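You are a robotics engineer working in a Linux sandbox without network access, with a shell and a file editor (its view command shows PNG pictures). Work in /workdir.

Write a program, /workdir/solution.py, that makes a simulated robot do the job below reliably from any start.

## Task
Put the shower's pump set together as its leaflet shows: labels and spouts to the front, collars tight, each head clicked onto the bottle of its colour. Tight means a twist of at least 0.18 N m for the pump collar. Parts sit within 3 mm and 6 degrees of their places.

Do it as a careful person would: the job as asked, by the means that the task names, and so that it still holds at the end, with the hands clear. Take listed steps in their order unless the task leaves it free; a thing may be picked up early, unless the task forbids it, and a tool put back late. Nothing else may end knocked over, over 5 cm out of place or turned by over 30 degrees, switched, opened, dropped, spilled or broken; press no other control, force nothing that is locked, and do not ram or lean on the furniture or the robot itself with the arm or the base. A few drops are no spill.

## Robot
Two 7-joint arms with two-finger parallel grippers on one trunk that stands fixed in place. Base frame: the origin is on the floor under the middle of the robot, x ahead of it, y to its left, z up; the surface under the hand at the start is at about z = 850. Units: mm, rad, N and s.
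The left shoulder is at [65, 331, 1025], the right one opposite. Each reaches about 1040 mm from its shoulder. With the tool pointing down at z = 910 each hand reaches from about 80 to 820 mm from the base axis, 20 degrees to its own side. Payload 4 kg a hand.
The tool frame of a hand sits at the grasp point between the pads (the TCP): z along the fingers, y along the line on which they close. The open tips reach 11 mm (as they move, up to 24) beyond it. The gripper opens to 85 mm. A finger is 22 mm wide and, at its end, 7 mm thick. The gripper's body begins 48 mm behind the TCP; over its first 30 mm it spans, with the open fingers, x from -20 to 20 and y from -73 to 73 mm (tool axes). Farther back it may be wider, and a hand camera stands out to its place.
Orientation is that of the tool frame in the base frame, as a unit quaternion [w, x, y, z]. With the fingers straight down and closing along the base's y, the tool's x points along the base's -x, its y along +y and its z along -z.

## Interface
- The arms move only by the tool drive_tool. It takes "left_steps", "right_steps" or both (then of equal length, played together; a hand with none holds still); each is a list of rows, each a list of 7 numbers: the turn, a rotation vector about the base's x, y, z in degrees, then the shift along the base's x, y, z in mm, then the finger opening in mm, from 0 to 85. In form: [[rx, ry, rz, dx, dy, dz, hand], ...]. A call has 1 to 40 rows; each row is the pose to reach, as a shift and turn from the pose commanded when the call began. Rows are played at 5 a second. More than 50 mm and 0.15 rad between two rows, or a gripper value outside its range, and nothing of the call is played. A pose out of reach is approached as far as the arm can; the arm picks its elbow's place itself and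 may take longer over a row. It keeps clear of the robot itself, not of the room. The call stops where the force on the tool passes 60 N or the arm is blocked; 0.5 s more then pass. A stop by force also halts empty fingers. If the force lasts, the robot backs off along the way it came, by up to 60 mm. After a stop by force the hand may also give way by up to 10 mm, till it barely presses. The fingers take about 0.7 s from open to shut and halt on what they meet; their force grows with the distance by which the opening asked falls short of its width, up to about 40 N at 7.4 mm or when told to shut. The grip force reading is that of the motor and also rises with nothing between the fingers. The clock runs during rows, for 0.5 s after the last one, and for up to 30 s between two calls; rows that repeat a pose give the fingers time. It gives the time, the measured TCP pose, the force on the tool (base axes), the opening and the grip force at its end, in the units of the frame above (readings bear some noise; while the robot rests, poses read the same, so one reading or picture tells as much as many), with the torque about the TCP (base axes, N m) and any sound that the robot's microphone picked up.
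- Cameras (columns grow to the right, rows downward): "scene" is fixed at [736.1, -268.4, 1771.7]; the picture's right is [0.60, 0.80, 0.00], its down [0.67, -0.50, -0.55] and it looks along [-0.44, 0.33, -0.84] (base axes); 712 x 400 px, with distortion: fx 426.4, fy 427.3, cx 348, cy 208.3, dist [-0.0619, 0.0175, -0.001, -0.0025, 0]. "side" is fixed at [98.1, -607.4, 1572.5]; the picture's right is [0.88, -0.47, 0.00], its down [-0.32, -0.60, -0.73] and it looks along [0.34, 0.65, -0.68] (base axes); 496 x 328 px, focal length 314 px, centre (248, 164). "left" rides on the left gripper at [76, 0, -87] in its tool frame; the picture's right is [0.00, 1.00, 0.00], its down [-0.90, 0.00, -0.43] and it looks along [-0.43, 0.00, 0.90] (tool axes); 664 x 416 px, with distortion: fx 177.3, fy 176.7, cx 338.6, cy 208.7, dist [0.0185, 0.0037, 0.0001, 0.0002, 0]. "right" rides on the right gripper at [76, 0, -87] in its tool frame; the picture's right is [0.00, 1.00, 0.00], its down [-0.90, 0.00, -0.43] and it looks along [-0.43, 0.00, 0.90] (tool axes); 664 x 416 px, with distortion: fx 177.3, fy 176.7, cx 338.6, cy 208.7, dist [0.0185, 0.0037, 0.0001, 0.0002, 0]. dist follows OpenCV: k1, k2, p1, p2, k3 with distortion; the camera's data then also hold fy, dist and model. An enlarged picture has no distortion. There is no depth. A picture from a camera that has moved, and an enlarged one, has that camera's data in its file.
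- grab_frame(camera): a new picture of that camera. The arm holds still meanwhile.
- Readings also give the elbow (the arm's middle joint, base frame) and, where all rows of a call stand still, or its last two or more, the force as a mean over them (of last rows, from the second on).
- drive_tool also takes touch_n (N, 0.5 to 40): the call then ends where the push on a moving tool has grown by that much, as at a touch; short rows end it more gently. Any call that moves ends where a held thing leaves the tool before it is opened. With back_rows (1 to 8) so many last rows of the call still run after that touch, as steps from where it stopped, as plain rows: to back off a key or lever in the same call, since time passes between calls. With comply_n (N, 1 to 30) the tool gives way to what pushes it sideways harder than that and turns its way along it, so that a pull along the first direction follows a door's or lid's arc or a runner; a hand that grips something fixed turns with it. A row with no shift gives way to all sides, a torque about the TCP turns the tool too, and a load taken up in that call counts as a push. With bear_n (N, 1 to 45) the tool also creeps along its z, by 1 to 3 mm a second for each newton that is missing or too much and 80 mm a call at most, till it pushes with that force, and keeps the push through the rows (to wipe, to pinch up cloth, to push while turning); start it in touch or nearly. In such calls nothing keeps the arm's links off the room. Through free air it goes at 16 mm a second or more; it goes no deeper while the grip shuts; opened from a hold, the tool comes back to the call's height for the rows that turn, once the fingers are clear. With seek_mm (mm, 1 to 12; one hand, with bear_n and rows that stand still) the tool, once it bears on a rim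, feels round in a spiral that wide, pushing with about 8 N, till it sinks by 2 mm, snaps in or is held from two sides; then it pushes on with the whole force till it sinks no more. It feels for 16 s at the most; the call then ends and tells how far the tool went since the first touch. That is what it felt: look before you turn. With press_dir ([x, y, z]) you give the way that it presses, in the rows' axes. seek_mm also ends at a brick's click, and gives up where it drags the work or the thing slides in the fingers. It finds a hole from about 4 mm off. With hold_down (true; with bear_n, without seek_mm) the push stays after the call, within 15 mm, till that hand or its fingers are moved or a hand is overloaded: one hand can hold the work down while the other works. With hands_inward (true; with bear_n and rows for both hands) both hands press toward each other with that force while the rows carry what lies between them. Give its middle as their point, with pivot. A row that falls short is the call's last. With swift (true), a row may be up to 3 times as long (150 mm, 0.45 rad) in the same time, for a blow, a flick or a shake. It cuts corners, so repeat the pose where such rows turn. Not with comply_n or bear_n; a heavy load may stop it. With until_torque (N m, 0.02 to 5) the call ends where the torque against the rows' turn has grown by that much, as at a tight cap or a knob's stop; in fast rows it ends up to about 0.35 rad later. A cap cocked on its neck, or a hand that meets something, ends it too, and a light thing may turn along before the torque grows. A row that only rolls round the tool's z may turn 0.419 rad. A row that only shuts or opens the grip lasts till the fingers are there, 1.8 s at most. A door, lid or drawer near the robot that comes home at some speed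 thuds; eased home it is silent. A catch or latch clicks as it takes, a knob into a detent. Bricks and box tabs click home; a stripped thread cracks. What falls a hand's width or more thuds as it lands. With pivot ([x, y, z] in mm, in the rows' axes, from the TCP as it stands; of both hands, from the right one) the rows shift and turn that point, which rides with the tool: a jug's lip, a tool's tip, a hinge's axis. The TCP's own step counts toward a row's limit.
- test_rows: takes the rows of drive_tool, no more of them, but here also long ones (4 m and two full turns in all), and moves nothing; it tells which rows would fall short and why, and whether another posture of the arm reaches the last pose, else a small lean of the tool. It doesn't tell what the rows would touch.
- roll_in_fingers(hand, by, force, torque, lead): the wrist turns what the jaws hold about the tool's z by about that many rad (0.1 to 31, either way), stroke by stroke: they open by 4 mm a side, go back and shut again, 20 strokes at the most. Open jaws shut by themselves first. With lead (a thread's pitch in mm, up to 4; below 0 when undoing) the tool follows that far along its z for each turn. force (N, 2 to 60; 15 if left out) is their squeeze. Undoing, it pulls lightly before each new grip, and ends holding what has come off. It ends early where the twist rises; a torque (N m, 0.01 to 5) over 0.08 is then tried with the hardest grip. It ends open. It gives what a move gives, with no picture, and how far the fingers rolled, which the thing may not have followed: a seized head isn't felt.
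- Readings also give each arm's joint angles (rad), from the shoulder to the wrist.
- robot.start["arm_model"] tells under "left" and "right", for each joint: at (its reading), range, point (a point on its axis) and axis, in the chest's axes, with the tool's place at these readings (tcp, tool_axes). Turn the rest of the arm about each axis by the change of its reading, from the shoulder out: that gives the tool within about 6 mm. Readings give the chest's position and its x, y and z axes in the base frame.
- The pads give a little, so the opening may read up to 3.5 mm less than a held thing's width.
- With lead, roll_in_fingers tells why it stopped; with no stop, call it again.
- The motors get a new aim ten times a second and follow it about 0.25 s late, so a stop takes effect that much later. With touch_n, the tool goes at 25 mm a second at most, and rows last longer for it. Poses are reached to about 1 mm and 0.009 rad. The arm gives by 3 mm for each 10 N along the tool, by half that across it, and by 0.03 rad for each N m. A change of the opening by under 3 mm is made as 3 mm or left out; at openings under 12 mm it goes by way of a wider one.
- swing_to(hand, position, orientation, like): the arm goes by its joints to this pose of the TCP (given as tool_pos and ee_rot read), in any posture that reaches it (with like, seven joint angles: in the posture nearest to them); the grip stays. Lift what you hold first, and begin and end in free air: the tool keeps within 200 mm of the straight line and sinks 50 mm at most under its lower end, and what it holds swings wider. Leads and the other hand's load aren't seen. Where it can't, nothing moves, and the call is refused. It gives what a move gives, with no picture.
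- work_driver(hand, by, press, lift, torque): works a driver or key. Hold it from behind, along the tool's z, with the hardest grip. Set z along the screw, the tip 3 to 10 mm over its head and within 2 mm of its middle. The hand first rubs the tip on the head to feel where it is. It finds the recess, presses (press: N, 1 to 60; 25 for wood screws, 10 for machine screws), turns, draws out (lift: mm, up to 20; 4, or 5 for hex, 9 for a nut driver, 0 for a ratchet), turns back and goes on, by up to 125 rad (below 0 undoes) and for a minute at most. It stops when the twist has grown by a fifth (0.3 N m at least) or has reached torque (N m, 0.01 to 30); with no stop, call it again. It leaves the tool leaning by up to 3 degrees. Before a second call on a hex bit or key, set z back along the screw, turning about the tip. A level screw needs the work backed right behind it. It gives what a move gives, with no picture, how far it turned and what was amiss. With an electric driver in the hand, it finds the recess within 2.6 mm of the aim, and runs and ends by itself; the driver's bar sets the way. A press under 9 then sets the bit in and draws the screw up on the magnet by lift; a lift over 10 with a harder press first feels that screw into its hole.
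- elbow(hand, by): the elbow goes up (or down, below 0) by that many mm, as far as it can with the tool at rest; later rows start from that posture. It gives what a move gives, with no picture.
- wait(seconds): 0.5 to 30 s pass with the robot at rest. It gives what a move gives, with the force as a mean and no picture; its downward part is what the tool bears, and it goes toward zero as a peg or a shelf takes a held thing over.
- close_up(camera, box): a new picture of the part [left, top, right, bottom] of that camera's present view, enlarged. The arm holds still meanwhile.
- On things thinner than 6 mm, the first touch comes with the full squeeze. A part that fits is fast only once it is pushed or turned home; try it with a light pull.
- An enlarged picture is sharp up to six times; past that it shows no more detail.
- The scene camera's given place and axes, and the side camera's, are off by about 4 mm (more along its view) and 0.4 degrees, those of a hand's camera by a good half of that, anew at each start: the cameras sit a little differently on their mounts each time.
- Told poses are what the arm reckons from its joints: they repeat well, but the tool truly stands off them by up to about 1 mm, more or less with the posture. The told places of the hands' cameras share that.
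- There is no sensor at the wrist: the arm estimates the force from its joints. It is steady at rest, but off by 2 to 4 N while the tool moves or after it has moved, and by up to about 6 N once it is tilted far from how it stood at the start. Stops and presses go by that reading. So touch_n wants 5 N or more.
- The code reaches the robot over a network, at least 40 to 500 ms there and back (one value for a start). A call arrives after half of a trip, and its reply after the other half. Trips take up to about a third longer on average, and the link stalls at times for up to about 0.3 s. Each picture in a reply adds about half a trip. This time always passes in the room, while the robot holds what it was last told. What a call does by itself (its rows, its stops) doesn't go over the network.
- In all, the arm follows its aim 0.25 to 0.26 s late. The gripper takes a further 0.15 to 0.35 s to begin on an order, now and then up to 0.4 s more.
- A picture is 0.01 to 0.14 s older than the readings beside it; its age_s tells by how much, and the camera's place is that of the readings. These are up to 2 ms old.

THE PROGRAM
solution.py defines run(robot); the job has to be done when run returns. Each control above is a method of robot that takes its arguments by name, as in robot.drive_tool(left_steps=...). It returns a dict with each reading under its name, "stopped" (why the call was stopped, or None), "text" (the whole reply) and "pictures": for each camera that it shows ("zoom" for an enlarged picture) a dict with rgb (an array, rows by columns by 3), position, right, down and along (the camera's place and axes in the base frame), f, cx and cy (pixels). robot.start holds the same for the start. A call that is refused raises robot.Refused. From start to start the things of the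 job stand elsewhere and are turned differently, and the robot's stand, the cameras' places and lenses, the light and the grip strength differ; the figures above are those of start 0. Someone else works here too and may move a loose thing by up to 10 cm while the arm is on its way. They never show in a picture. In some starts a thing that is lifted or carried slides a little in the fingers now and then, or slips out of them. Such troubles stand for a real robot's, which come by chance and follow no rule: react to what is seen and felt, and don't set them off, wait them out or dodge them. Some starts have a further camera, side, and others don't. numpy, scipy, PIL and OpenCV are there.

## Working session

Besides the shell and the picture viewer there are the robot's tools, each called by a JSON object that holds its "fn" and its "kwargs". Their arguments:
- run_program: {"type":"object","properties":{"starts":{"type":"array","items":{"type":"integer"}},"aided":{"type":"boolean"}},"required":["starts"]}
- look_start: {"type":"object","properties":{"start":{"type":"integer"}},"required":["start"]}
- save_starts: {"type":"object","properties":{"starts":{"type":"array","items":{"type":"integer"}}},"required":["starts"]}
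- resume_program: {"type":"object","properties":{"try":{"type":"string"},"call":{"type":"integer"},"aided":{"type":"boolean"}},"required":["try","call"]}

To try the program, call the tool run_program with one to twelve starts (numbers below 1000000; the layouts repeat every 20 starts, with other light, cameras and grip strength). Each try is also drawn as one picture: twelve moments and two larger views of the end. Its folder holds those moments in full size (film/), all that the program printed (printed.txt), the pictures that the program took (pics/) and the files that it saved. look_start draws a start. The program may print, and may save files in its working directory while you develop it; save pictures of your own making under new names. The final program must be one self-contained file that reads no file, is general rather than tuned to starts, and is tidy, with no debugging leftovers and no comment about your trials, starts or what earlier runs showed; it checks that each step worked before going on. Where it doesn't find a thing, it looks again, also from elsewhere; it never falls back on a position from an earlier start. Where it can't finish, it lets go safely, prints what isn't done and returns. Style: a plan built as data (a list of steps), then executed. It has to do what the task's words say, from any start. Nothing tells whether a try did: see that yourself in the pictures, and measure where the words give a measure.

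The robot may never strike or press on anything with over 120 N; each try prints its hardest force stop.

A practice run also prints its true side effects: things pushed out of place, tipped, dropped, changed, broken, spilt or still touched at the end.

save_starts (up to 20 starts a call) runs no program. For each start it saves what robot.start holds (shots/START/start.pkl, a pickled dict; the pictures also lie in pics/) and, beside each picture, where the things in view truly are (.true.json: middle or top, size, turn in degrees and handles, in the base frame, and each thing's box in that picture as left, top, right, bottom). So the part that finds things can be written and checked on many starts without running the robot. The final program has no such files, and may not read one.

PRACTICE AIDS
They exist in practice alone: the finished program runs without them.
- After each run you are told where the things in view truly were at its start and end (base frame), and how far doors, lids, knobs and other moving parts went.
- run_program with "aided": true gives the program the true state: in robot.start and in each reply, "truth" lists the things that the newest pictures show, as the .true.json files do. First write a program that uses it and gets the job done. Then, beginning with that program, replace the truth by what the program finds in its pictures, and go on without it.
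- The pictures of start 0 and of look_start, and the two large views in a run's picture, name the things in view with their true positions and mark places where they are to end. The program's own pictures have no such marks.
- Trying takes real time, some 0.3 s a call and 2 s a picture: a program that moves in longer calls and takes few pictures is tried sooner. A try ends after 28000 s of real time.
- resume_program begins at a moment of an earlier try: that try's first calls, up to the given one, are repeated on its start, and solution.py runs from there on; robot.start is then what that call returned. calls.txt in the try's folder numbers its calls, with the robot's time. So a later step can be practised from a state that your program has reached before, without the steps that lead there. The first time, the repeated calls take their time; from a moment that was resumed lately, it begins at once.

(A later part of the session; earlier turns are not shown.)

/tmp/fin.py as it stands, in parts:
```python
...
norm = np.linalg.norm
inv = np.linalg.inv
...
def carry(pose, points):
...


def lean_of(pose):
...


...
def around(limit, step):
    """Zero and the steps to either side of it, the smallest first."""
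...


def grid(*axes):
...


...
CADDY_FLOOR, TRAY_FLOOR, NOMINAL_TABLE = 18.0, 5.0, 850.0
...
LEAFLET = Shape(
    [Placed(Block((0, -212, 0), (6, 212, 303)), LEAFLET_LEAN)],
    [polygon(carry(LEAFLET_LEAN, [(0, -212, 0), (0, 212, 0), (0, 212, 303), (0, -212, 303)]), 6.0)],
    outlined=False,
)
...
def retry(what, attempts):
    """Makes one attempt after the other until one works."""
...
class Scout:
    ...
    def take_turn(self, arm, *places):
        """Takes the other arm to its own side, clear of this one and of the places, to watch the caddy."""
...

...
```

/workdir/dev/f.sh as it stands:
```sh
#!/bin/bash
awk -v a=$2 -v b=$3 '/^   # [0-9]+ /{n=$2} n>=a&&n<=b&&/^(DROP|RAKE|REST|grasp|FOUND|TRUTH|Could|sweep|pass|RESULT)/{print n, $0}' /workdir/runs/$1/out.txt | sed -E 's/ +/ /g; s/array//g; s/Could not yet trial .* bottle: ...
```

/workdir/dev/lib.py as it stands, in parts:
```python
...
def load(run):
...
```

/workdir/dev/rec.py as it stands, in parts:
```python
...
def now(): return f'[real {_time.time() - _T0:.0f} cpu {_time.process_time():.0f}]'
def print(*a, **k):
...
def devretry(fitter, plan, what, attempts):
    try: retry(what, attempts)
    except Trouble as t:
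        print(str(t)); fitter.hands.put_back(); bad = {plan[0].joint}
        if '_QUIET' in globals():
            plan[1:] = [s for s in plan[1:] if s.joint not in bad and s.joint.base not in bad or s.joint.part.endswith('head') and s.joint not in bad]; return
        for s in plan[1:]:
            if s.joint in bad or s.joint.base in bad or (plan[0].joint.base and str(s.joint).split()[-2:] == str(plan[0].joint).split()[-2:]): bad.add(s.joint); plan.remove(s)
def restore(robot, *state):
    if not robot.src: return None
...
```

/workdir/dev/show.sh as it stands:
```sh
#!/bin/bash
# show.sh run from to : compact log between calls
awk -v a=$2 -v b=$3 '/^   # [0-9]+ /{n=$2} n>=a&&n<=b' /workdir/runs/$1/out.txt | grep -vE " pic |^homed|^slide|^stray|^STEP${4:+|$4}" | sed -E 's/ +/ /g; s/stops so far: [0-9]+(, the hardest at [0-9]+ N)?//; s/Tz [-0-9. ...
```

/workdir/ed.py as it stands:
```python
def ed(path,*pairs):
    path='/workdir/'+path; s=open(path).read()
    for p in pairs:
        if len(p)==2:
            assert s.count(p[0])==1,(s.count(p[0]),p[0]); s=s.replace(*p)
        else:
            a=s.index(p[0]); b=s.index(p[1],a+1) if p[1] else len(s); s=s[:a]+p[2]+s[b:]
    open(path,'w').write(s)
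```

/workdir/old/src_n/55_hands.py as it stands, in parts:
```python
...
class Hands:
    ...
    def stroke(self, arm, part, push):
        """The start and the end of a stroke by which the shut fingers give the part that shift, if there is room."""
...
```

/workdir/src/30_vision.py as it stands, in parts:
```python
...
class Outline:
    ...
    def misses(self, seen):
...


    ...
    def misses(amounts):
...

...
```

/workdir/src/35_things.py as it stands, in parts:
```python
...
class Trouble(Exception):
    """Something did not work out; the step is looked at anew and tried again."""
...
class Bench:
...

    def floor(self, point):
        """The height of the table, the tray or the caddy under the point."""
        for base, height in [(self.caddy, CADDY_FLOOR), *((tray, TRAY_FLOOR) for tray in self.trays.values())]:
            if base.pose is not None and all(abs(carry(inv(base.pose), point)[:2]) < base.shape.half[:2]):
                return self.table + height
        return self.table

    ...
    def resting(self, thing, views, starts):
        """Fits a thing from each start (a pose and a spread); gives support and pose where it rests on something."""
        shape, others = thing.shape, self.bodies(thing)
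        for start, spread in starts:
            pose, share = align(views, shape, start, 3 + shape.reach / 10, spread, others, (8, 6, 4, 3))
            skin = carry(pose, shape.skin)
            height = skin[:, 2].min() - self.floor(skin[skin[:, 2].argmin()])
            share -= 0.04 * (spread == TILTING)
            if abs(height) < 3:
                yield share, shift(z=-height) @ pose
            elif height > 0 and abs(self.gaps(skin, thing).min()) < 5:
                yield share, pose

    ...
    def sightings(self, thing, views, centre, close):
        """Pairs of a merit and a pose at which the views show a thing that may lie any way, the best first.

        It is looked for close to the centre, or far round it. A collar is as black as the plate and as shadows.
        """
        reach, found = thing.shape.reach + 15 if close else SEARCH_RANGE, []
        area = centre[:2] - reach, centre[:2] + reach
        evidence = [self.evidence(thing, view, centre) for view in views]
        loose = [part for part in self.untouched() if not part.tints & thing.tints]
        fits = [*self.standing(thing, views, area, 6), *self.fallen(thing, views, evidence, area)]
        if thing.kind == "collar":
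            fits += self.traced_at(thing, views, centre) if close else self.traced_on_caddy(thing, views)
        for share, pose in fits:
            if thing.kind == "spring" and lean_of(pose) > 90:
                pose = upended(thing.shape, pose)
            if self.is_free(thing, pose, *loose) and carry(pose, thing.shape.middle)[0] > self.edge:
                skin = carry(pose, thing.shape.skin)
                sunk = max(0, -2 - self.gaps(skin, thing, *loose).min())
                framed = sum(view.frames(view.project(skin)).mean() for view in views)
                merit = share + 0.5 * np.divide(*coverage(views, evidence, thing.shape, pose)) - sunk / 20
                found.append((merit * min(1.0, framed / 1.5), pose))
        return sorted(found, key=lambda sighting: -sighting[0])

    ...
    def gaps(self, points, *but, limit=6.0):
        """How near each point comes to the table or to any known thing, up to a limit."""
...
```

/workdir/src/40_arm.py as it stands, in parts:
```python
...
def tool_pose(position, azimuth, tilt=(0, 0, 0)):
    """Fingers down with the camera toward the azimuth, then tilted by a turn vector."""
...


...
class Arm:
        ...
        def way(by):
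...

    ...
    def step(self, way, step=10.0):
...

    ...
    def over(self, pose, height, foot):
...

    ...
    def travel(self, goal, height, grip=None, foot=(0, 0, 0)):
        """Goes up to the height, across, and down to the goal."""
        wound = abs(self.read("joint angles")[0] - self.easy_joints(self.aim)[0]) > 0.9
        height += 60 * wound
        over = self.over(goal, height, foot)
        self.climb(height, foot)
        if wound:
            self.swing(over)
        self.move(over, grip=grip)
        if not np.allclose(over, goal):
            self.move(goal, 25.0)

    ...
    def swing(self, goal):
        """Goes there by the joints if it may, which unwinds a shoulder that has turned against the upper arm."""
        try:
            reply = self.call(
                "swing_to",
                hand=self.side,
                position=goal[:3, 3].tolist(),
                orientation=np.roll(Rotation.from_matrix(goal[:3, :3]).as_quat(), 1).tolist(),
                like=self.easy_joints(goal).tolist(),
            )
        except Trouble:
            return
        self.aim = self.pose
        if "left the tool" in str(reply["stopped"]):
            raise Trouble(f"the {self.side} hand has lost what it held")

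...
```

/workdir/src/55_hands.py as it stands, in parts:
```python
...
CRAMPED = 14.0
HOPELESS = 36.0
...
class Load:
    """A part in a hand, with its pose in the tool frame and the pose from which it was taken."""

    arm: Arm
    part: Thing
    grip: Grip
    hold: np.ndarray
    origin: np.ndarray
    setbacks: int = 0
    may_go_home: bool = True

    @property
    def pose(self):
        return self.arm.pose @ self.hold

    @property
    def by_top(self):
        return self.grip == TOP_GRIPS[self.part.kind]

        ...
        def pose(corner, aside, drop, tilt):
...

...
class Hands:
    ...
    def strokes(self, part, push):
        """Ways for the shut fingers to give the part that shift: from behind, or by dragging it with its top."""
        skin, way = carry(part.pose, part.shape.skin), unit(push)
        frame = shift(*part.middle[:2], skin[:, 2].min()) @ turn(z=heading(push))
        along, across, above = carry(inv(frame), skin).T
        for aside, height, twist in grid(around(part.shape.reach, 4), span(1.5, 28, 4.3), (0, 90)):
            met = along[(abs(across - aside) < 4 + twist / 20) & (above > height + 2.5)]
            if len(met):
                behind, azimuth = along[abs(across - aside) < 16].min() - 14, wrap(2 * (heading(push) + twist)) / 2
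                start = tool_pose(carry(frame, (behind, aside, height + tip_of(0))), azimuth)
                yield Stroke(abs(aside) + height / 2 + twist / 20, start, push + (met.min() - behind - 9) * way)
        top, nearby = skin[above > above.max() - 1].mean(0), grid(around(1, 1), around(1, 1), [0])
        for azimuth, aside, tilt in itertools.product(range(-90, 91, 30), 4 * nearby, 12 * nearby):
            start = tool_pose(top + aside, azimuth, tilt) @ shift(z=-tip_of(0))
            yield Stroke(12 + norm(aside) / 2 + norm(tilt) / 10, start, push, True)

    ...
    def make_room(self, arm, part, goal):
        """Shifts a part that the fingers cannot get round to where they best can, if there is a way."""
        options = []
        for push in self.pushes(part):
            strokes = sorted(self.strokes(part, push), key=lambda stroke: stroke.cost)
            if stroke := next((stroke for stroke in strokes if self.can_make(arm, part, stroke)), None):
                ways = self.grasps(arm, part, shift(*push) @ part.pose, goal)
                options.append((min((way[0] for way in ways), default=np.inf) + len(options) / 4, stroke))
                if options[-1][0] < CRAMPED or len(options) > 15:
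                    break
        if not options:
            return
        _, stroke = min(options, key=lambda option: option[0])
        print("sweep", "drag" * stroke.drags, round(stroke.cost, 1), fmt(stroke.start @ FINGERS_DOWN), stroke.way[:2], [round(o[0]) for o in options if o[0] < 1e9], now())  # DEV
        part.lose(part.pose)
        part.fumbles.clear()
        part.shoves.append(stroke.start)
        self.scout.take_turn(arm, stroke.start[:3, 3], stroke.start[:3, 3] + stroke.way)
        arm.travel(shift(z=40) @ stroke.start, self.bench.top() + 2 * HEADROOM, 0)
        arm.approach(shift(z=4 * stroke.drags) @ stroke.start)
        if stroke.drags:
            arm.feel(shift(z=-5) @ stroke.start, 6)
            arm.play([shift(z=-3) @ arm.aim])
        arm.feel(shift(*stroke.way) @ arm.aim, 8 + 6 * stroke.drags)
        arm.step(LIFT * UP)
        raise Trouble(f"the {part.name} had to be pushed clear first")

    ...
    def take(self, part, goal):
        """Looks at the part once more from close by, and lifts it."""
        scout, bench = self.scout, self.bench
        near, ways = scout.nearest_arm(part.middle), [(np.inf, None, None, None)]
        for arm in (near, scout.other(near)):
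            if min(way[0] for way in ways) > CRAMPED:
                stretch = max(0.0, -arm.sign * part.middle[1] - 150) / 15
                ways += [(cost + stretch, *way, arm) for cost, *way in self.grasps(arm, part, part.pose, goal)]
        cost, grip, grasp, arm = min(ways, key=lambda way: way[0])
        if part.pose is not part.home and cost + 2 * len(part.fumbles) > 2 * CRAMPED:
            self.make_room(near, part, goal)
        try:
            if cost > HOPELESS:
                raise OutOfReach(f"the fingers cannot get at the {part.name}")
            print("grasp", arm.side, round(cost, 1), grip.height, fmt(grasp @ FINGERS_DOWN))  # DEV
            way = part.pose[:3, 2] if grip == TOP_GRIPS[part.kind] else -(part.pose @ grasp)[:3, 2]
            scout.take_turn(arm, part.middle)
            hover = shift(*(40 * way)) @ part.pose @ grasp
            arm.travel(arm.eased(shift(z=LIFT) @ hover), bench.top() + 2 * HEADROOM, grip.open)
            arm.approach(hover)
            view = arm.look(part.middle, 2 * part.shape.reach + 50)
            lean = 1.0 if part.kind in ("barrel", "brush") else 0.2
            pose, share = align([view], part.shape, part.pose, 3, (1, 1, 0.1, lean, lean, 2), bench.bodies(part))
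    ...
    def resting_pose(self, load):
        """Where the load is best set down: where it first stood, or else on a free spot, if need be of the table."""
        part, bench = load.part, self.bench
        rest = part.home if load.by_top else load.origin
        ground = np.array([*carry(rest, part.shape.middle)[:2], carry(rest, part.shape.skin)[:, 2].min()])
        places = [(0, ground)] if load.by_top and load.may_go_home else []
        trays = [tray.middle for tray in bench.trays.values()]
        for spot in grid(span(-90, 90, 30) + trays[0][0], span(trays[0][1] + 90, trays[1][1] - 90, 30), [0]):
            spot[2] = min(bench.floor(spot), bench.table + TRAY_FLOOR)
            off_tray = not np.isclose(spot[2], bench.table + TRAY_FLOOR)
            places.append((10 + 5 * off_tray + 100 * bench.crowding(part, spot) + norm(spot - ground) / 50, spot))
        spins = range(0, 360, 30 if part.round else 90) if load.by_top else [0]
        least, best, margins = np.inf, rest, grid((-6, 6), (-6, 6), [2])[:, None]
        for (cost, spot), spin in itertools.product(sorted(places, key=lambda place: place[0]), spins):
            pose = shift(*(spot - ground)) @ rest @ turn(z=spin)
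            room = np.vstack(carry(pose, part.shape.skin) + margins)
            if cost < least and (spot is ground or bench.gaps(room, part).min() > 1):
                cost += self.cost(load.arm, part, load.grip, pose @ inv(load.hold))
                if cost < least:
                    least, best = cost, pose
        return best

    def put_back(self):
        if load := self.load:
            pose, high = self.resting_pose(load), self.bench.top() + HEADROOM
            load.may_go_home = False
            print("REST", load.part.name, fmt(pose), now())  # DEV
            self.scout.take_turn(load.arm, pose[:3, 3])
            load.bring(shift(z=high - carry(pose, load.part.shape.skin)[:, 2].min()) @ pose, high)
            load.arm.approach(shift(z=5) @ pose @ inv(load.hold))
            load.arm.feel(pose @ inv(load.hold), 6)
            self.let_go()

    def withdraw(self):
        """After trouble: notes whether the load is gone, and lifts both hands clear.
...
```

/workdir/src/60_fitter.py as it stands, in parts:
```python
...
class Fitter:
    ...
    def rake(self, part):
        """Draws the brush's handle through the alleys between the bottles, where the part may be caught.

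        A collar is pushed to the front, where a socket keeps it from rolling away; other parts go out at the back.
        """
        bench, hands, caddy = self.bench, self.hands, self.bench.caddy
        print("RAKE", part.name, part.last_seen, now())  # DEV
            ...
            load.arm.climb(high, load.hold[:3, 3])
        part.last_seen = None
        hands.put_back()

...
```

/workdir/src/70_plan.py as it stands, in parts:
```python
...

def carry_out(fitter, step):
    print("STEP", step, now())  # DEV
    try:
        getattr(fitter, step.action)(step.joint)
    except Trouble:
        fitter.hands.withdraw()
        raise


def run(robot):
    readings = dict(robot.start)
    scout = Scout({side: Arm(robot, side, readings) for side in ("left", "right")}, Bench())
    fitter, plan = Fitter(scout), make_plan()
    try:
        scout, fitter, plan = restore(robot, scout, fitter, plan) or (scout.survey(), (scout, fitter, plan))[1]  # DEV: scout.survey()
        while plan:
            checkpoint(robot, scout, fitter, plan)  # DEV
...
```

```bash
cd /workdir && dev/show.sh 051_start336 735 800 | cut -c1-260
```

```text
 # 735 r [178.6, -293.6, 1130.1] F [0.5, -0.1, -0.5] op 85.1 0.2  
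 # 736 swing r [178.0, -501.5, 1130.0] F [1.7, 0.3, -1.0] op 85.1 0.0  
 # 737 r [177.7, -500.7, 1129.6] F [-0.2, -0.1, -0.8] op 85.1 0.0  
 # 738 r [177.8, -500.4, 1052.5] F [0.9, -0.2, 0.7] op 85.1 0.1  
EXAM piston [ 289.76 -419.11 861.46] lean [-93.53 -3.54] yaw -89.2 1.2
TRUTH (array([ 289., -397., 860.]), 93) err (array([-0.07, -0.17, 0.08]), 94)
FOUND piston [ 289.76 -419.11 861.46] lean [-93.53 -3.54] yaw -89.2
grasp right 4.9 5 [-19.36 0.03 3.78] lean [ -0.14 -93.59] yaw -0.1
 # 740 r [289.4, -413.9, 1034.5] F [-0.1, -0.9, 1.1] op 21.6 0.1  
 # 741 r [289.7, -413.7, 965.7] F [-0.9, 0.7, -1.1] op 21.6 0.1  
 # 742 r {8} [289.7, -415.0, 920.7] F [0.5, -0.7, 0.4] op 21.6 0.0  
PICK piston [ 289.79 -419.25 861.47] lean [-93.54 -3.45] yaw -89.2 moved [ 0.03 -0.13 0.01] 0.88
 # 744 r {8} [289.9, -415.0, 880.6] F [-0.9, -0.1, 0.5] op 21.6 0.1  
 # 745 r [289.9, -414.9, 880.8] F [0.2, -1.6, 0.0] op 12.1 20.4  
 # 746 r [289.0, -414.8, 925.5] F [-0.1, -0.4, 0.5] op 12.1 21.4  
pass 0.9 [ 0. -0. 50.88] lean [0. 0.] yaw -105.0 [ 430. -3.54 1176.13] lean [-45. 0.] yaw 90.0 [real 3883 cpu 888]
 # 747 r [289.4, -414.0, 1176.2] F [0.3, -1.1, 0.0] op 12.1 21.2  
 # 748 l [291.2, 264.1, 1176.7] F [1.6, 0.2, -1.2] op 19.3 0.0  
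 # 749 r [430.3, -90.5, 1258.1] F [1.7, 2.1, -0.3] op 12.1 20.8  
 # 750 l [430.3, 103.1, 1282.3] F [1.6, 0.3, -0.5] op 19.3 0.1  
 # 751 r [429.6, -15.5, 1191.8] F [2.2, 1.0, -0.4] op 12.1 20.8  
 # 754 l {8} [429.7, 32.9, 1211.6] F [1.1, -0.2, 0.8] op 19.3 0.1  
 # 755 l [429.7, 32.8, 1211.7] F [2.2, 0.7, -0.7] op 8.5 36.7  
 # 756 r [430.4, -15.1, 1191.7] F [1.4, 0.7, 0.1] op 22.0 0.1  
 # 757 r [430.1, -90.5, 1257.8] F [3.0, 1.7, -1.4] op 22.0 0.1  
 # 758 l [429.8, 74.3, 1254.2] F [2.1, 0.2, 1.8] op 8.5 36.0  
 # 759 swing r [291.4, -386.0, 1139.7] F [1.4, 0.0, -0.1] op 22.0 0.1  
 # 760 r [291.5, -386.0, 1139.8] F [2.3, -0.7, -0.2] op 22.0 0.1  
 # 761 r [291.0, -385.7, 1079.5] F [4.2, 0.1, 0.0] op 22.0 0.0  
 # 762 swing_to REFUSED it found no way there; nothing moved
 # 763 l [317.3, -42.2, 1162.2] F [1.8, 2.4, 0.1] op 8.5 36.3  left hand out of reach, approached as far as the arm can: row 6 (row 6: joint 1 at its 
 # 764 l [317.1, -43.6, 1162.7] F [2.2, 1.7, -0.6] op 8.5 36.6  left hand out of reach, approached as far as the arm can: row 1 (row 1: joint 1 at its
 # 765 l [317.2, -43.5, 1162.7] F [1.8, 1.8, -0.5] op 8.5 36.3  
Could not yet trial the piston of the blue bottle: the left arm fell short of its goal.
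 # 766 swing_to REFUSED it found no way there; nothing moved
 # 767 l [317.7, -44.3, 1163.0] F [1.3, 4.2, 1.5] op 8.5 36.4  left hand out of reach, approached as far as the arm can: row 1 (row 1: joint 1 at its 
 # 768 l [317.6, -44.4, 1164.1] F [0.4, 2.8, 1.3] op 8.5 36.7  left hand out of reach, approached as far as the arm can: row 1 (row 1: joint 1 at its 
 # 769 l [317.5, -44.4, 1164.1] F [0.5, 2.8, 1.4] op 8.5 36.6  
REST piston [ 279.87 -217.42 854.67] lean [-0.08 0.01] yaw 93.9 [real 3950 cpu 889]
 # 770 r [291.2, -457.4, 1079.4] F [2.6, 1.9, -2.2] op 22.0 0.0  
 # 771 swing_to REFUSED it found no way there; nothing moved
 # 772 l [317.6, -44.3, 1164.2] F [-0.2, -0.6, -0.6] op 8.5 36.7  left hand out of reach, approached as far as the arm can: row 1 (row 1: joint 1 at i
 # 773 l [317.6, -44.3, 1164.2] F [-0.5, -0.9, -0.5] op 8.5 37.3  left hand out of reach, approached as far as the arm can: row 1 (row 1: joint 1 at i
Could not yet trial the piston of the blue bottle: the left arm fell short of its goal.
 # 774 swing_to REFUSED it found no way there; nothing moved
 # 775 l [317.6, -44.3, 1164.2] F [-0.2, -0.9, -0.5] op 8.5 36.7  left hand out of reach, approached as far as the arm can: row 1 (row 1: joint 1 at i
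 # 776 l [317.6, -44.3, 1164.2] F [-0.2, -0.8, -0.6] op 8.5 36.5  left hand out of reach, approached as far as the arm can: row 1 (row 1: joint 1 at i
 # 777 l [317.6, -44.3, 1164.2] F [-0.3, -0.9, -0.5] op 8.5 36.3  
REST piston [ 287.59 -247.55 854.68] lean [-0.08 0.01] yaw 93.9 [real 3964 cpu 890]
 # 778 r [291.3, -487.5, 1079.6] F [2.0, 1.7, -0.1] op 22.0 0.0  
 # 779 swing_to REFUSED it found no way there; nothing moved
 # 780 l [317.7, -45.9, 1163.8] F [0.7, 3.3, -0.6] op 8.5 36.7  left hand out of reach, approached as far as the arm can: row 1 (row 1: joint 1 at its
 # 781 l [318.3, -46.9, 1164.3] F [0.2, 1.1, 0.4] op 8.5 36.5  left hand out of reach, approached as far as the arm can: row 1 (row 1: joint 1 at its 
Could not yet trial the piston of the blue bottle: the left arm fell short of its goal.
 # 782 swing_to REFUSED it found no way there; nothing moved
 # 783 l [316.7, -47.4, 1162.2] F [2.6, 0.6, 0.6] op 8.5 36.8  left hand out of reach, approached as far as the arm can: row 1 (row 1: joint 1 at its 
 # 784 l [316.7, -47.5, 1162.3] F [2.6, 0.6, 0.8] op 8.5 36.3  left hand out of reach, approached as far as the arm can: row 1 (row 1: joint 1 at its 
 # 785 l [316.7, -47.5, 1162.3] F [2.4, 0.8, 0.6] op 8.5 36.4  
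REST piston [ 287.59 -247.55 854.68] lean [-0.08 0.01] yaw 93.9 [real 3979 cpu 891]
 # 786 swing_to REFUSED it found no way there; nothing moved
 # 787 l [316.4, -48.7, 1162.0] F [2.5, 2.0, 0.3] op 8.5 36.3  left hand out of reach, approached as far as the arm can: row 1 (row 1: joint 1 at its 
 # 788 l [316.3, -48.7, 1162.1] F [2.5, 2.0, 0.3] op 8.5 36.4  left hand out of reach, approached as far as the arm can: row 1 (row 1: joint 1 at its 
Could not yet trial the piston of the blue bottle: the left arm fell short of its goal.
 # 789 swing_to REFUSED it found no way there; nothing moved
 # 790 l [316.3, -48.7, 1162.1] F [2.6, 2.2, 0.3] op 8.5 36.6  left hand out of reach, approached as far as the arm can: row 1 (row 1: joint 1 at its 
 # 791 l [316.3, -48.7, 1162.1] F [2.6, 2.0, 0.4] op 8.5 36.4  left hand out of reach, approached as far as the arm can: row 1 (row 1: joint 1 at its 
 # 792 l [316.3, -48.7, 1162.1] F [2.7, 2.1, 0.4] op 8.5 36.5  
REST piston [ 287.59 -247.55 854.68] lean [-0.08 0.01] yaw 93.9 [real 3991 cpu 891]
 # 793 swing_to REFUSED it found no way there; nothing moved
 # 794 l [316.3, -48.7, 1162.1] F [2.5, 2.2, 0.4] op 8.5 36.5  left hand out of reach, approached as far as the arm can: row 1 (row 1: joint 1 at its 
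 # 795 l [316.3, -48.7, 1162.1] F [2.6, 2.1, 0.2] op 8.5 36.2  left hand out of reach, approached as far as the arm can: row 1 (row 1: joint 1 at its 
Could not yet trial the piston of the blue bottle: the left arm fell short of its goal.
 # 796 swing_to REFUSED it found no way there; nothing moved
 # 797 l [316.3, -48.7, 1162.1] F [2.5, 2.1, 0.5] op 8.5 36.1  left hand out of reach, approached as far as the arm can: row 1 (row 1: joint 1 at its 
 # 798 l [316.3, -48.7, 1162.1] F [2.6, 2.1, 0.3] op 8.5 37.1  left hand out of reach, approached as far as the arm can: row 1 (row 1: joint 1 at its 
 # 799 l [316.3, -48.7, 1162.1] F [2.6, 2.0, 0.3] op 8.5 36.4  
REST piston [ 287.59 -247.55 854.68] lean [-0.08 0.01] yaw 93.9 [real 4003 cpu 892]
 # 800 swing_to REFUSED it found no way there; nothing moved
```

```bash
cd /workdir && cp -r src old/src_o && for s in 313 318 321; do echo == $s; grep -m1 "fixture leaflet" runs/051_start$s/out.txt; dev/f.sh 051_start$s 0 2000 | grep -A2 -E "FOUND collar" | cut -c1-130 | tail -24; done
```

```text
== 313
fixture leaflet [ 518.7  -110.54  850.13] lean [0. 0.] yaw 0.1 0.88 1
610 RAKE collar [ 367.45 -152.78 908.08] 
610 grasp left 0.4 95 [ 0. 0. 108.73] lean [-0. 0.] yaw 0.0
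--
730 FOUND collar [ 405.39 -158.87 910.39] lean [-131.97 -48.98] yaw 39.9
730 sweep drag 13.2 [ 405.34 -147.99 943.23] lean [-0. 12.] yaw -30.6 [43.3 25. ] [1] 
738  the collar had to be pushed clear first.
--
826 FOUND collar [ 524.3 -263.52 866.31] lean [ 0.07 91.22] yaw 180.0
826  the fingers cannot get at the collar.
853 TRUTH (([ 362., -335., 865.]), 0) err (([ 42.94, 186.31, 34.97]), 153)
853 FOUND collar [ 408.25 -152.03 909.36] lean [-108.96 -107.28] yaw -54.5
853 grasp right 5.3 6 [ -3.06 2.4 -11.56] lean [-103.31 -131.87] yaw -38.1
860 pass 12.7 [ 0. -0. 25.99] lean [0. 0.] yaw -135.0 [ 370. -5.8 1178.58] lean [-75. 0.] yaw 165.5 
--
907 FOUND collar [ 367.44 -141.89 908.77] lean [ 92.16 -13.68] yaw 77.9
907 RAKE collar [ 365.9 -152.25 908.1 ] 
965 TRUTH (([271., 210., 908.]), 0) err (([ 0.71, -0.87, -0.87]), 0)
--
1043 FOUND collar [ 541.64 -262.76 865.85] lean [89.99 -1.05] yaw -90.7
1043  the fingers cannot get at the collar.
1071 TRUTH (([ 362., -335., 865.]), 0) err (([ 37.14, 168.32, 37.82]), 130)
1071 FOUND collar [ 404.81 -161.06 909.64] lean [ 91.26 -92.69] yaw 13.1
1071 sweep drag 13.2 [ 403.46 -168.82 944.52] lean [-0. 12.] yaw -90.0 [ 20.71 -77.27] [1] 
1079  the collar had to be pushed clear first.
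== 318
fixture leaflet [619.24 -60.41 849.34] lean [0. 0.] yaw -0.1 0.8 1
989 FOUND collar [542.56 -99.32 981.94] lean [119.75 -86.96] yaw -152.9
989 grasp right 1.6 6 [ 5.65 -7.59 -9.3 ] lean [118.92 88.54] yaw 126.7
995 pass 12.9 [-3.81 -2.2 25.41] lean [ 7.5 -12.99] yaw 30.0 [ 370. -5.8 1177.79] lean [-75. 0.] yaw -4.0 
--
1032 FOUND collar [ 643.57 -228.97 865.06] lean [-89.97 2.4 ] yaw 88.5
1032  the fingers cannot get at the collar.
1044 TRUTH (([481., -94., 902.]), 150) err (([157.33, -73.67, -36.85]), 90)
1044 FOUND collar [ 627.83 -167.51 865.06] lean [ 1.37 89.99] yaw -0.9
1044  the fingers cannot get at the collar.
1056 TRUTH (([481., -94., 902.]), 150) err (([157.13, -80.32, -36.85]), 90)
1056 FOUND collar [ 627.63 -174.4 865.06] lean [-0.73 90. ] yaw 0.5
1056  the fingers cannot get at the collar.
1056 Could not trial the collar of the green bottle
== 321
fixture leaflet [508.02  -1.66 850.05] lean [0. 0.] yaw 2.0 0.86 1
573 FOUND collar [387.18 24. 909.15] lean [-98.45 -1.01] yaw -88.3
573 RAKE collar [387.07 34.37 907.52] 
573 grasp left 0.6 95 [ 0. 0. 108.73] lean [-0. 0.] yaw 0.0
--
627 FOUND collar [514.27 -48. 871.27] lean [-3.12 92.2 ] yaw -103.5
627  the fingers cannot get at the collar.
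728 TRUTH (([353., 41., 905.]), 123) err (([-0.67, -0.7 , 0.23]), 123)
728 FOUND collar [350.69 31.72 911.06] lean [-121.11 23.06] yaw -100.4
728 sweep drag 13.2 [347.34 40.21 947.31] lean [ -0. -12.] yaw -60.5 [-35.36 35.36] [2] 
736  the collar had to be pushed clear first.
--
763 FOUND collar [342.79 52.95 889.05] lean [-0. 0.02] yaw -176.5
763 sweep drag 13.2 [342.79 57.86 912.15] lean [-12. 0.] yaw 0.0 [-28.98 7.76] [1] 
771  the collar had to be pushed clear first.
--
799 FOUND collar [243.65 235.53 876.05] lean [-0. 0.02] yaw -175.6
799 grasp left 0.0 6 [ -0. -0. -11.99] lean [ -0. -180.] yaw 180.0
806 pass 6.0 [-0. 0. 25.99] lean [-0. -0.] yaw 90.0 [ 430. 6. 1180.05] lean [90. 0.] yaw 180.0 
--
855 FOUND collar [261.4 93.84 871.05] lean [-0. 0.02] yaw -179.6
855 grasp left 0.3 6 [ -0. -0. -11.99] lean [ 90. -155.88] yaw -150.0
862 pass 6.0 [-0. -0. 25.99] lean [ 0. -0.] yaw 120.0 [ 430. 6. 1180.05] lean [90. 0.] yaw 180.0 
```

```bash
cd /workdir && cat > e1.py <<'EOF'
from ed import ed
ed('src/35_things.py',
('''    def floor(self, point):
''','''    def is_in_the_open(self, point):
        """Whether the point lies over the table, and not under the leaning leaflet."""
        x, y, _ = carry(inv(self.leaflet.pose), point)
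        return point[0] > self.edge and (x < 0 or abs(y) > LEAFLET.half[1])

    def floor(self, point):
'''),
('''and carry(pose, thing.shape.middle)[0] > self.edge:''','''and self.is_in_the_open(carry(pose, thing.shape.middle)):'''),
('''abs(self.gaps(skin, thing).min()) < 5:''','''abs(self.gaps(skin, thing, self.leaflet).min()) < 5:'''),
)
ed('src/40_arm.py',
('''        if wound:
            self.swing(over)
''','''        if wound and not self.swing(over):
            self.swing(self.over(tool_pose((420, self.sign * 260, self.aim[2, 3]), 0), height, foot))
'''),
('''        """Goes there by the joints if it may, which unwinds a shoulder that has turned against the upper arm."""''',
'''        """Goes there by the joints, which unwinds a shoulder that has turned too far; tells whether it could."""'''),
('''        except Trouble:
            return
        self.aim = self.pose
        if "left the tool" in str(reply["stopped"]):
            raise Trouble(f"the {self.side} hand has lost what it held")
''','''        except Trouble:
            return False
        self.aim = self.pose
        if "left the tool" in str(reply["stopped"]):
            raise Trouble(f"the {self.side} hand has lost what it held")
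        return True
'''),
)
ed('src/55_hands.py',
('''    may_go_home: bool = True
''','''    tried_spots: list = field(default_factory=list)
'''),
('''        top, nearby = skin[above > above.max() - 1].mean(0), grid(around(1, 1), around(1, 1), [0])
''','''        if part.round and abs(lean_of(part.pose) - 90) < 20 and norm(np.cross(push, part.pose[:3, 2])) > 12:
            return
        top, nearby = skin[above > above.max() - 1].mean(0), grid(around(1, 1), around(1, 1), [0])
'''),
('''        """Ways for the shut fingers to give the part that shift: from behind, or by dragging it with its top."""''',
'''        """Ways for the shut fingers to give the part that shift: from behind, or from above unless it would roll."""'''),
('''                options.append((min((way[0] for way in ways), default=np.inf) + len(options) / 4, stroke))
''','''                cost = min((way[0] for way in ways), default=np.inf) + 6 * stroke.drags
                options.append((cost + len(options) / 4, stroke))
'''),
('''cost + 2 * len(part.fumbles) > 2 * CRAMPED''','''cost + 6 * len(part.fumbles) > 2 * CRAMPED'''),
('''            if cost > HOPELESS:
''','''            if cost > HOPELESS:
                part.misses.append(part.middle)
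'''),
('''        places = [(0, ground)] if load.by_top and load.may_go_home else []
''','''        places = [(0, ground)] if load.by_top else []
'''),
('''        least, best, margins = np.inf, rest, grid((-6, 6), (-6, 6), [2])[:, None]
''','''        aside = (-6, 6) if load.by_top else around(16, 8)
        least, best, margins = np.inf, rest, grid(aside, aside, [2])[:, None]
'''),
('''            room = np.vstack(carry(pose, part.shape.skin) + margins)
''','''            room = np.vstack(carry(pose, part.shape.skin) + margins)
            cost += 30 * sum(norm((spot - tried)[:2]) < 25 for tried in load.tried_spots)
'''),
('''            load.may_go_home = False
''','''            load.tried_spots.append(carry(pose, load.part.shape.middle))
'''),
)
ed('src/60_fitter.py',
('''        part.last_seen = None
''','''        part.last_seen = carry(caddy.pose, (0, last + 0.4 * (last - first), CADDY_FLOOR))
'''),
)
ed('src/70_plan.py',
('''def carry_out(fitter, step):
    print("STEP", step, now())  # DEV
    try:
        getattr(fitter, step.action)(step.joint)
    except Trouble:
        fitter.hands.withdraw()
        raise
''','''def carry_out(fitter, step):
    print("STEP", step, now())  # DEV
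    try:
        getattr(fitter, step.action)(step.joint)
    except Trouble:
        fitter.hands.withdraw()
        raise


def stand_clear(fitter):
    """Sets down what may still be held, and takes both hands away from the work."""
    fitter.hands.withdraw()
    fitter.hands.put_back()
    for arm in fitter.scout.arms.values():
        fitter.scout.take_turn(arm)
'''),
('''    try:
        fitter.hands.put_back()
        for arm in scout.arms.values():
            scout.take_turn(arm)
    except Trouble as trouble:
        print(f"The hands could not be taken clear: {trouble}")''','''    try:
        retry("take the hands clear", [functools.partial(stand_clear, fitter)] * 4)
    except Trouble as trouble:
        print(f"{trouble}.")'''),
)
EOF
python e1.py && sed -n '/def resting_pose/,/def put_back/p' src/55_hands.py; cat dev/lib.py | head -40; cat dev/rec.py
```

```text
    def resting_pose(self, load):
        """Where the load is best set down: where it first stood, or else on a free spot, if need be of the table."""
        part, bench = load.part, self.bench
        rest = part.home if load.by_top else load.origin
        ground = np.array([*carry(rest, part.shape.middle)[:2], carry(rest, part.shape.skin)[:, 2].min()])
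        places = [(0, ground)] if load.by_top else []
        trays = [tray.middle for tray in bench.trays.values()]
        for spot in grid(span(-90, 90, 30) + trays[0][0], span(trays[0][1] + 90, trays[1][1] - 90, 30), [0]):
            spot[2] = min(bench.floor(spot), bench.table + TRAY_FLOOR)
            off_tray = not np.isclose(spot[2], bench.table + TRAY_FLOOR)
            places.append((10 + 5 * off_tray + 100 * bench.crowding(part, spot) + norm(spot - ground) / 50, spot))
        spins = range(0, 360, 30 if part.round else 90) if load.by_top else [0]
        aside = (-6, 6) if load.by_top else around(16, 8)
        least, best, margins = np.inf, rest, grid(aside, aside, [2])[:, None]
        for (cost, spot), spin in itertools.product(sorted(places, key=lambda place: place[0]), spins):
            pose = shift(*(spot - ground)) @ rest @ turn(z=spin)
            room = np.vstack(carry(pose, part.shape.skin) + margins)
            cost += 30 * sum(norm((spot - tried)[:2]) < 25 for tried in load.tried_spots)
            if cost < least and (spot is ground or bench.gaps(room, part).min() > 1):
                cost += self.cost(load.arm, part, load.grip, pose @ inv(load.hold))
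                if cost < least:
                    least, best = cost, pose
        return best

    def put_back(self):
import sys,glob,pickle,json,time,os
sys.path.insert(0,'/workdir')
from PIL import Image
from mont import mont
exec(compile(''.join(open(f).read() for f in sorted(glob.glob('/workdir/src/*.py'))),'ALL','exec'))
np.set_printoptions(precision=2,suppress=True,linewidth=200)
def load(run):
    log=pickle.load(open(run+'/log.pkl','rb')); files=sorted(glob.glob(run+'/pics/*zoom.png'),key=lambda f:int(os.path.basename(f).split('_')[0])); R=dict(log[0][2]); cams={}
    def pose(h):
        p=shift(*R[h+'_tool_pos']); p[:3,:3]=Rotation.from_quat(np.roll(R[h+'_ee_rot'],-1)).as_matrix(); return p
    for h in('left','right'): cams[h]=Camera(inv(pose(h))@picture_pose(R['pictures'][h]))
    V=[];truth=R.get('truth')
    for i,e in enumerate(log[1:],1):
        n,a,r=e[:3]; R.update(r)
        if n=='close_up':
            p=dict(r['pictures']['zoom']); p['rgb']=cv2.imdecode(p['png'],1) if 'png' in p else np.array(Image.open(files[len(V)]).convert('RGB')); h=a['camera']
            if h not in cams: V.append(None); continue
            t=picture_pose(p)@inv(cams[h].told); t[:3,3]=R[h+'_tool_pos']; v=View(p,cams[h],t,R[h+'_opening']); v.side=h; v.call=i; v.opening=R[h+'_opening']; v.truth=r.get('truth'); V.append(v)
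    return V,cams,truth
def draw(v,items,size=330,crop=True,pad=15):
    """items: list of (shape,pose[,others])"""
    U=[v.project(carry(it[1],Outline(v,*it).points)) for it in items]; uv=np.vstack(U)
    if not len(uv): return Image.new('RGB',(size,size))
    if crop:
        lo,hi=uv.min(0)-pad,uv.max(0)+pad; c=(lo+hi)/2; k=size/max(hi-lo); M=np.array([[k,0,size/2-k*c[0]],[0,k,size/2-k*c[1]]]); im=cv2.warpAffine(v.rgb,M,(size,size),flags=cv2.INTER_CUBIC)
    else: k=1; M=np.eye(3)[:2]; im=v.rgb.copy()
    for u,col in zip(U,itertools.cycle([(0,255,255),(255,0,255),(255,255,0)])):
        for p in u*k+M[:,2]: im[int(round(p[1])),int(round(p[0]))]=col
    return Image.fromarray(im)
SURVEYS=sorted(glob.glob('/workdir/runs/00[78]_*'))
def dimfit(make,d0,sig,obs,pose_spread=(1,1,0,0,0,0),rounds=3,reaches=(5,3,3)):
    """obs: list of (views,pose). Fits dims by keeping the sample count fixed (make must give equal counts)."""
    d=np.array(d0,float); obs=[list(o) for o in obs]
    for it in range(rounds):
        sh=make(d); sens=[make(d+np.eye(len(d))[k]*1e-4) for k in range(len(d))]; H=np.diag(1/np.square(sig)); g=H@(d-d0); allr=[]
        for o in obs:
            o[1],_=align(o[0],sh,o[1],1,pose_spread,reaches=reaches); T=o[1]; R=[];J=[]
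            for v in o[0]:
                P,t,ok=sh.contour(T,v.eye); ok&=v.frames(v.project(P)); ok[ok]=~v.hand.hides(v.tool,P[ok],v.eye,.3); ok[ok]=~sh.hides(T,P[ok],v.eye); ol=Outline(v,sh,T)
                if not ol.count: continue


# ---- development wrapper: records every call ----
import pickle as _pickle, sys as _sys, traceback as _tb, time as _time, json as _json, builtins as _b
np.set_printoptions(precision=2, suppress=True, linewidth=200)
_T0 = _time.time(); _R = [None]; _OUT = [None]
def now(): return f'[real {_time.time() - _T0:.0f} cpu {_time.process_time():.0f}]'
def print(*a, **k):
    _b.print(*a, **k, file=_OUT[0])
    if a and isinstance(a[0], str) and len(a) == 1 and _OUT[0] and 'end' not in k and '_QUIET' not in globals(): _b.print(f'#{len(_R[0].log) - 1}', a[0][:170])
def fmt(p): return f"{p[:3,3]} lean {turn_vector(turn_onto(UP,p[:3,2]))[:2]} yaw {heading(p[:,0]):.1f}"
def dbg2(name, items):
    ims = {}
    for k, (o, seen) in enumerate(items):
        v = o.view; first = id(v) not in ims; im = ims.setdefault(id(v), v.rgb.copy())
        uv = v.pixels(carry(seen, o.points)); uv = np.rint(uv[v.frames(uv)]).astype(int); im[uv[:, 1], uv[:, 0]] = (0, 255, 255) if first else (255, 0, 255)
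    cv2.imwrite(f'd{len(_R[0].log) - 1:04d}_{name.replace(" ", "_")}.jpg', np.hstack(list(ims.values()))[..., ::-1], [cv2.IMWRITE_JPEG_QUALITY, 93, cv2.IMWRITE_JPEG_SAMPLING_FACTOR, 0x111111])
def dbg(name, items): dbg2(name, [(Outline(*it), inv(it[0].pose) @ it[2]) for it in items])
class _P(_pickle.Pickler):
    def persistent_id(s, o):
        if isinstance(o, _Rec): return 'robot'
        if isinstance(o, dict) and 'left_tool_pos' in o: return 'readings'
        if isinstance(o, (Shape, type)) or callable(o) and hasattr(o, '__globals__'):
            for k, v in globals().items():
                if v is o: return k
class _U(_pickle.Unpickler):
    def persistent_load(s, k): return s.extra[k] if k in s.extra else globals()[k]
def checkpoint(robot, *state, name='cp'):
    with open(f'{name}{len(robot.log) - 1:04d}.pkl', 'wb') as f: _P(f).dump(state)
def devretry(fitter, plan, what, attempts):
    try: retry(what, attempts)
    except Trouble as t:
        print(str(t)); fitter.hands.put_back(); bad = {plan[0].joint}
        if '_QUIET' in globals():
            plan[1:] = [s for s in plan[1:] if s.joint not in bad and s.joint.base not in bad or s.joint.part.endswith('head') and s.joint not in bad]; return
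        for s in plan[1:]:
            if s.joint in bad or s.joint.base in bad or (plan[0].joint.base and str(s.joint).split()[-2:] == str(plan[0].joint).split()[-2:]): bad.add(s.joint); plan.remove(s)
def restore(robot, *state):
    if not robot.src: return None
    f = f'/workdir/runs/{robot.src}/ex{robot.n:04d}.pkl'; ex = __import__('os').path.exists(f)
    u = _U(open(f if ex else f'/workdir/runs/{robot.src}/cp{robot.n:04d}.pkl', 'rb')); R = dict(robot.start); R.update(robot.wait(seconds=0.5)); u.extra = {'robot': robot, 'readings': R}
    st = u.load()
    for p in st[0].bench.parts: p.__dict__.setdefault('shoves', [])
    if ex:
        sc, part, place, _ = st; fit = Fitter(sc); step = next(s for s in make_plan() if s.action == 'trial' and s.joint.part == part.name)
        fit.chosen[step.joint] = part; part.dropped = 1; part.nf = 0; part.last_seen = place
        return sc, fit, [step, Step('tidy', step.joint)]
    for a in st[0].arms.values(): a.camera.__dict__.setdefault('skew', np.zeros(3))
    if not hasattr(st[1], 'stiff'):
        st[1].stiff = set(); new = []
        for s in st[2]:
            new.append(s)
            if s.action == 'click': new.append(Step('straighten', s.joint))
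            elif s.joint.part.split()[-1] in ('bottle', 'barrel', 'piston', 'brush', 'funnel'): new.append(Step('settle', s.joint))
        st[2][:] = new
    return st
class _Rec:
    def __init__(s, robot):
        s._r = robot; s.start = robot.start; s.Refused = robot.Refused; s.src = None
        if robot.start['t'] > 0.5:
            s.src, s.n = _json.load(open('/workdir/dev/resume.json')); s.start = s._fill(_pickle.load(open(f'/workdir/runs/{s.src}/log.pkl', 'rb'))[0][2])
        s.log = [('start', {}, s._strip(s.start))]
    def _fill(s, r):
        q = dict(r); q['pictures'] = {a: dict(b, rgb=cv2.imdecode(b['png'], 1)) for a, b in r.get('pictures', {}).items()}; return q
    def _strip(s, r):
        q = dict(r); q['pictures'] = {a: {'png': cv2.imencode('.png', np.asarray(b['rgb'], np.uint8))[1], **{x: y for x, y in b.items() if x != 'rgb'}} for a, b in r.get('pictures', {}).items()}; return q
    def __getattr__(s, n):
        def f(**k):
            try: r = getattr(s._r, n)(**k)
            except s.Refused as e:
                s.log.append((n, k, {'refused': str(e)})); print('   #', len(s.log) - 1, n, 'REFUSED', e); raise
            s.log.append((n, k, s._strip(r)))
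            if n in ('close_up', 'grab_frame'): print('   #', len(s.log) - 1, 'pic', k['camera'], now())
            elif n == 'test_rows': print('   #', len(s.log) - 1, n, r['text'][:300])
            else:
                h = k.get('hand') or ('left' if 'left_steps' in k else 'right')
                x = ' | '.join(l for l in r['text'].split('\n') if not l.startswith(('left_', 'right_', 'chest', 't:', 'left joints', 'right joints')))
                print('   #', len(s.log) - 1, n[:5], h[0], {a: b for a, b in k.items() if 'steps' not in a and a not in ('hand', 'like', 'position', 'orientation')} or '', 't', r.get('t'), r[h + '_tool_pos'], 'F', r[h + '_wrist_force'], 'Tz', r[h + '_ft_torque'][2], 'op', r[h + '_opening'], r[h + '_finger_force'], 'j7', r[h + '_joint angles'][6], x.replace('the force on the tool changed by as much as was asked; the commanded pose now lies on the row\'s line, as far along as the tool got', 'touch'))
            return r
        return f
_run = run
def run(robot):
    _R[0] = r = _Rec(robot); _OUT[0] = open('out.txt', 'w', buffering=1)
    try: _run(r)
    except Exception: _tb.print_exc(file=_OUT[0]); _b.print(_tb.format_exc()[-600:])
    finally: print('END', now()); _pickle.dump(r.log, open('log.pkl', 'wb')); _OUT[0].close()
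```

```bash
cd /workdir && cat > e1.py <<'EOF'
from ed import ed
ed('src/70_plan.py',
('''    fitter.hands.put_back()
    for arm in fitter.scout.arms.values():
        fitter.scout.take_turn(arm)
''','''    fitter.hands.put_back()
    if fitter.bench.caddy.pose is not None:
        for arm in fitter.scout.arms.values():
            fitter.scout.take_turn(arm)
'''))
EOF
python e1.py; for s in 302 304 307 309 311 313 318 321 325 330 336; do [ -d runs/051_start$s ] && { echo == $s; dev/f.sh 051_start$s 0 2000 | grep -B1 -E "^[0-9]+ sweep" | grep -v "^--" | paste - - | sed -E 's/yaw [-0-9.]+//g' | cut -c1-190 | head -12; }; done
```

```text
== 304
== 307
390 FOUND piston [513.12 -17.43 856.4 ] lean [-93.41 5.74] 	390 sweep drag 12.0 [513.28 -14.91 885.45] lean [-0. 0.]  [-35.36 -35.36] [5] 
473 FOUND piston [387.18 35.02 874.3 ] lean [54.43 76.54] 	473 sweep drag 13.2 [394.67 33.53 902.84] lean [-0. 12.]  [ 56.57 -56.57] [0] 
== 313
730 FOUND collar [ 405.39 -158.87 910.39] lean [-131.97 -48.98] 	730 sweep drag 13.2 [ 405.34 -147.99 943.23] lean [-0. 12.]  [43.3 25. ] [1] 
1071 FOUND collar [ 404.81 -161.06 909.64] lean [ 91.26 -92.69] 	1071 sweep drag 13.2 [ 403.46 -168.82 944.52] lean [-0. 12.]  [ 20.71 -77.27] [1] 
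== 318
383 FOUND spring [ 593.16 -119.95 855.19] lean [-42.13 -79.53] 	383 sweep drag 14.0 [ 587.57 -114.88 884.13] lean [-0. 0.]  [ 3.88 14.49] [40, 39, 40, 41] 
413 FOUND spring [ 575.15 -106.17 855.19] lean [39.04 81.09] 	413 sweep drag 15.2 [ 593.83 -110.88 883.62] lean [-0. 12.]  [ -0. -80.] [45, 45, 21, 49, 45, 48, 45] 
444 FOUND spring [ 589.35 -135.36 855.18] lean [-24.21 -86.17] 	444 sweep drag 15.2 [ 586.58 -132.41 883.78] lean [-0. 12.]  [ 7.5 -12.99] [40, 40, 40, 41, 44, 45, 46, 45] 
478 FOUND spring [ 588.29 -141.19 855.19] lean [-16.01 -88.56] 	478 sweep drag 15.7 [ 586.48 -144.13 883.11] lean [12. 12.]  [ -0. -50.] [39, 43, 40, 45, 41, 45, 41, 46] 
509 FOUND spring [ 586.61 -150.01 855.19] lean [-16.04 -88.56] 	509 sweep drag 15.7 [ 580.81 -156.95 883.11] lean [12. 12.]  [ 12.94 -48.3 ] [16, 20, 30, 40, 41, 40, 22, 42, 42, 42, 42, 42, 
540 FOUND spring [ 587.92 -155.33 855.19] lean [-15.98 -88.57] 	540 sweep drag 15.7 [ 582.12 -162.28 883.11] lean [12. 12.]  [ 12.94 -48.3 ] [39, 39, 20, 40, 29, 40, 40, 41, 41, 41, 19, 36, 
859 FOUND piston [ 511.93 -224.56 855.92] lean [-60.9 70.47] 	859 sweep drag 14.0 [ 510.31 -222.9 885.02] lean [-0. 0.]  [50. 0.] [54, 21, 21, 21, 22, 22, 22, 21, 23, 23, 23, 24, 25, 24, 21,
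== 321
474 FOUND piston [370.82 -75.39 856.82] lean [-32.66 -87.77] 	474 sweep drag 12.0 [367.29 -73.61 885.91] lean [-0. 0.]  [ 77.27 -20.71] [21, 5] 
728 FOUND collar [350.69 31.72 911.06] lean [-121.11 23.06] 	728 sweep drag 13.2 [347.34 40.21 947.31] lean [ -0. -12.]  [-35.36 35.36] [2] 
763 FOUND collar [342.79 52.95 889.05] lean [-0. 0.02] 	763 sweep drag 13.2 [342.79 57.86 912.15] lean [-12. 0.]  [-28.98 7.76] [1] 
== 325
== 330
576 FOUND piston [332.95 -89.08 857.61] lean [ 92.66 -12.93] 	576 sweep drag 13.2 [331.76 -97.06 886.25] lean [12. 0.]  [ 69.28 -40. ] [6] 
608 FOUND piston [338.02 -90.16 857.56] lean [ 92.2 -15.97] 	608 sweep drag 13.2 [336.95 -98.86 886.15] lean [12. 0.]  [ 69.28 -40. ] [6] 
640 FOUND piston [344.55 -92.25 857.43] lean [ 91.34 -19.69] 	640 sweep drag 13.2 [ 343.49 -100.94 886.04] lean [12. 0.]  [ 69.28 -40. ] [5] 
672 FOUND piston [351.81 -96.29 857.62] lean [ 91.08 -21.88] 	672 sweep drag 13.2 [ 350.61 -104.95 886.2 ] lean [12. 0.]  [ 35.36 -35.36] [5] 
704 FOUND piston [359.49 -98.75 857.41] lean [ 89.76 -24.96] 	704 sweep drag 13.2 [ 359.12 -107.38 886.06] lean [12. 0.]  [ 69.28 -40. ] [18, 6] 
736 FOUND piston [ 362.97 -101.23 857.45] lean [ 89.28 -26.99] 	736 sweep drag 13.7 [ 366.75 -108.81 885.52] lean [12. 12.]  [ 69.28 -40. ] [18, 6] 
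768 FOUND piston [354.06 -99.7 857.56] lean [ 91.5 -19.16] 	768 sweep drag 15.2 [ 354.19 -111.91 886.2 ] lean [12. 0.]  [ 35.36 -35.36] [5] 
800 FOUND piston [ 358.39 -102.74 857.85] lean [ 91.29 -22.33] 	800 sweep drag 14.8 [ 361.15 -102.52 886.93] lean [-0. 0.]  [ 35.36 -35.36] [5] 
== 336
269 FOUND spring [ 348.81 -144.46 855.52] lean [83.03 34.72] 	269 sweep drag 13.2 [ 353. -159.38 883.95] lean [12. 0.]  [130. 0.] [16, 44, 46, 50, 46, 47, 54, 47, 47, 48, 48, 51, 51, 49, 53,
304 FOUND spring [ 369.68 -161.94 855.52] lean [-88.76 -14.92] 	304 sweep drag 13.2 [ 367.88 -156.15 883.95] lean [12. 0.]  [130. 0.] [18, 39, 41, 41, 45, 40, 42, 47, 45, 48, 41, 41, 49, 44,
338 FOUND spring [ 380.44 -161.72 855.44] lean [-88.9 -6.09] 	338 sweep drag 13.2 [ 379.13 -155.94 884.33] lean [12. 0.]  [130. 0.] [19, 21, 41, 40, 46, 43, 36, 42, 47, 45, 48, 41, 41, 47, 4
374 FOUND spring [ 383.67 -140.57 855.52] lean [89.81 5.83] 	374 sweep drag 13.2 [ 384.37 -156.3 883.95] lean [12. 0.]  [80. 0.] [7] 
406 FOUND spring [ 391.07 -159.69 855.52] lean [-88.66 -15.49] 	406 sweep drag 15.2 [ 389.2 -157.91 883.95] lean [12. 0.]  [77.27 20.71] [19, 7] 
441 FOUND spring [ 393.02 -138.41 855.52] lean [85.99 26.57] 	441 sweep drag 13.2 [ 396.23 -153.69 883.95] lean [12. 0.]  [80. 0.] [18, 20, 45, 45, 46, 46, 47, 47, 47, 47, 47, 51, 47, 49, 54
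478 FOUND spring [ 409.58 -158.13 855.52] lean [-89.66 -7.86] 	478 sweep drag 13.2 [ 408.63 -152.24 883.95] lean [12. 0.]  [80. 0.] [5] 
513 FOUND spring [ 419.18 -136.64 855.52] lean [89.98 -2.08] 	513 sweep drag 13.2 [ 418.93 -152.4 883.95] lean [12. 0.]  [80. 0.] [7] 
548 FOUND spring [ 423.11 -136.82 855.52] lean [89.58 8.66] 	548 sweep drag 13.2 [ 424.15 -152.53 883.95] lean [12. 0.]  [50. 0.] [19, 19, 6] 
```

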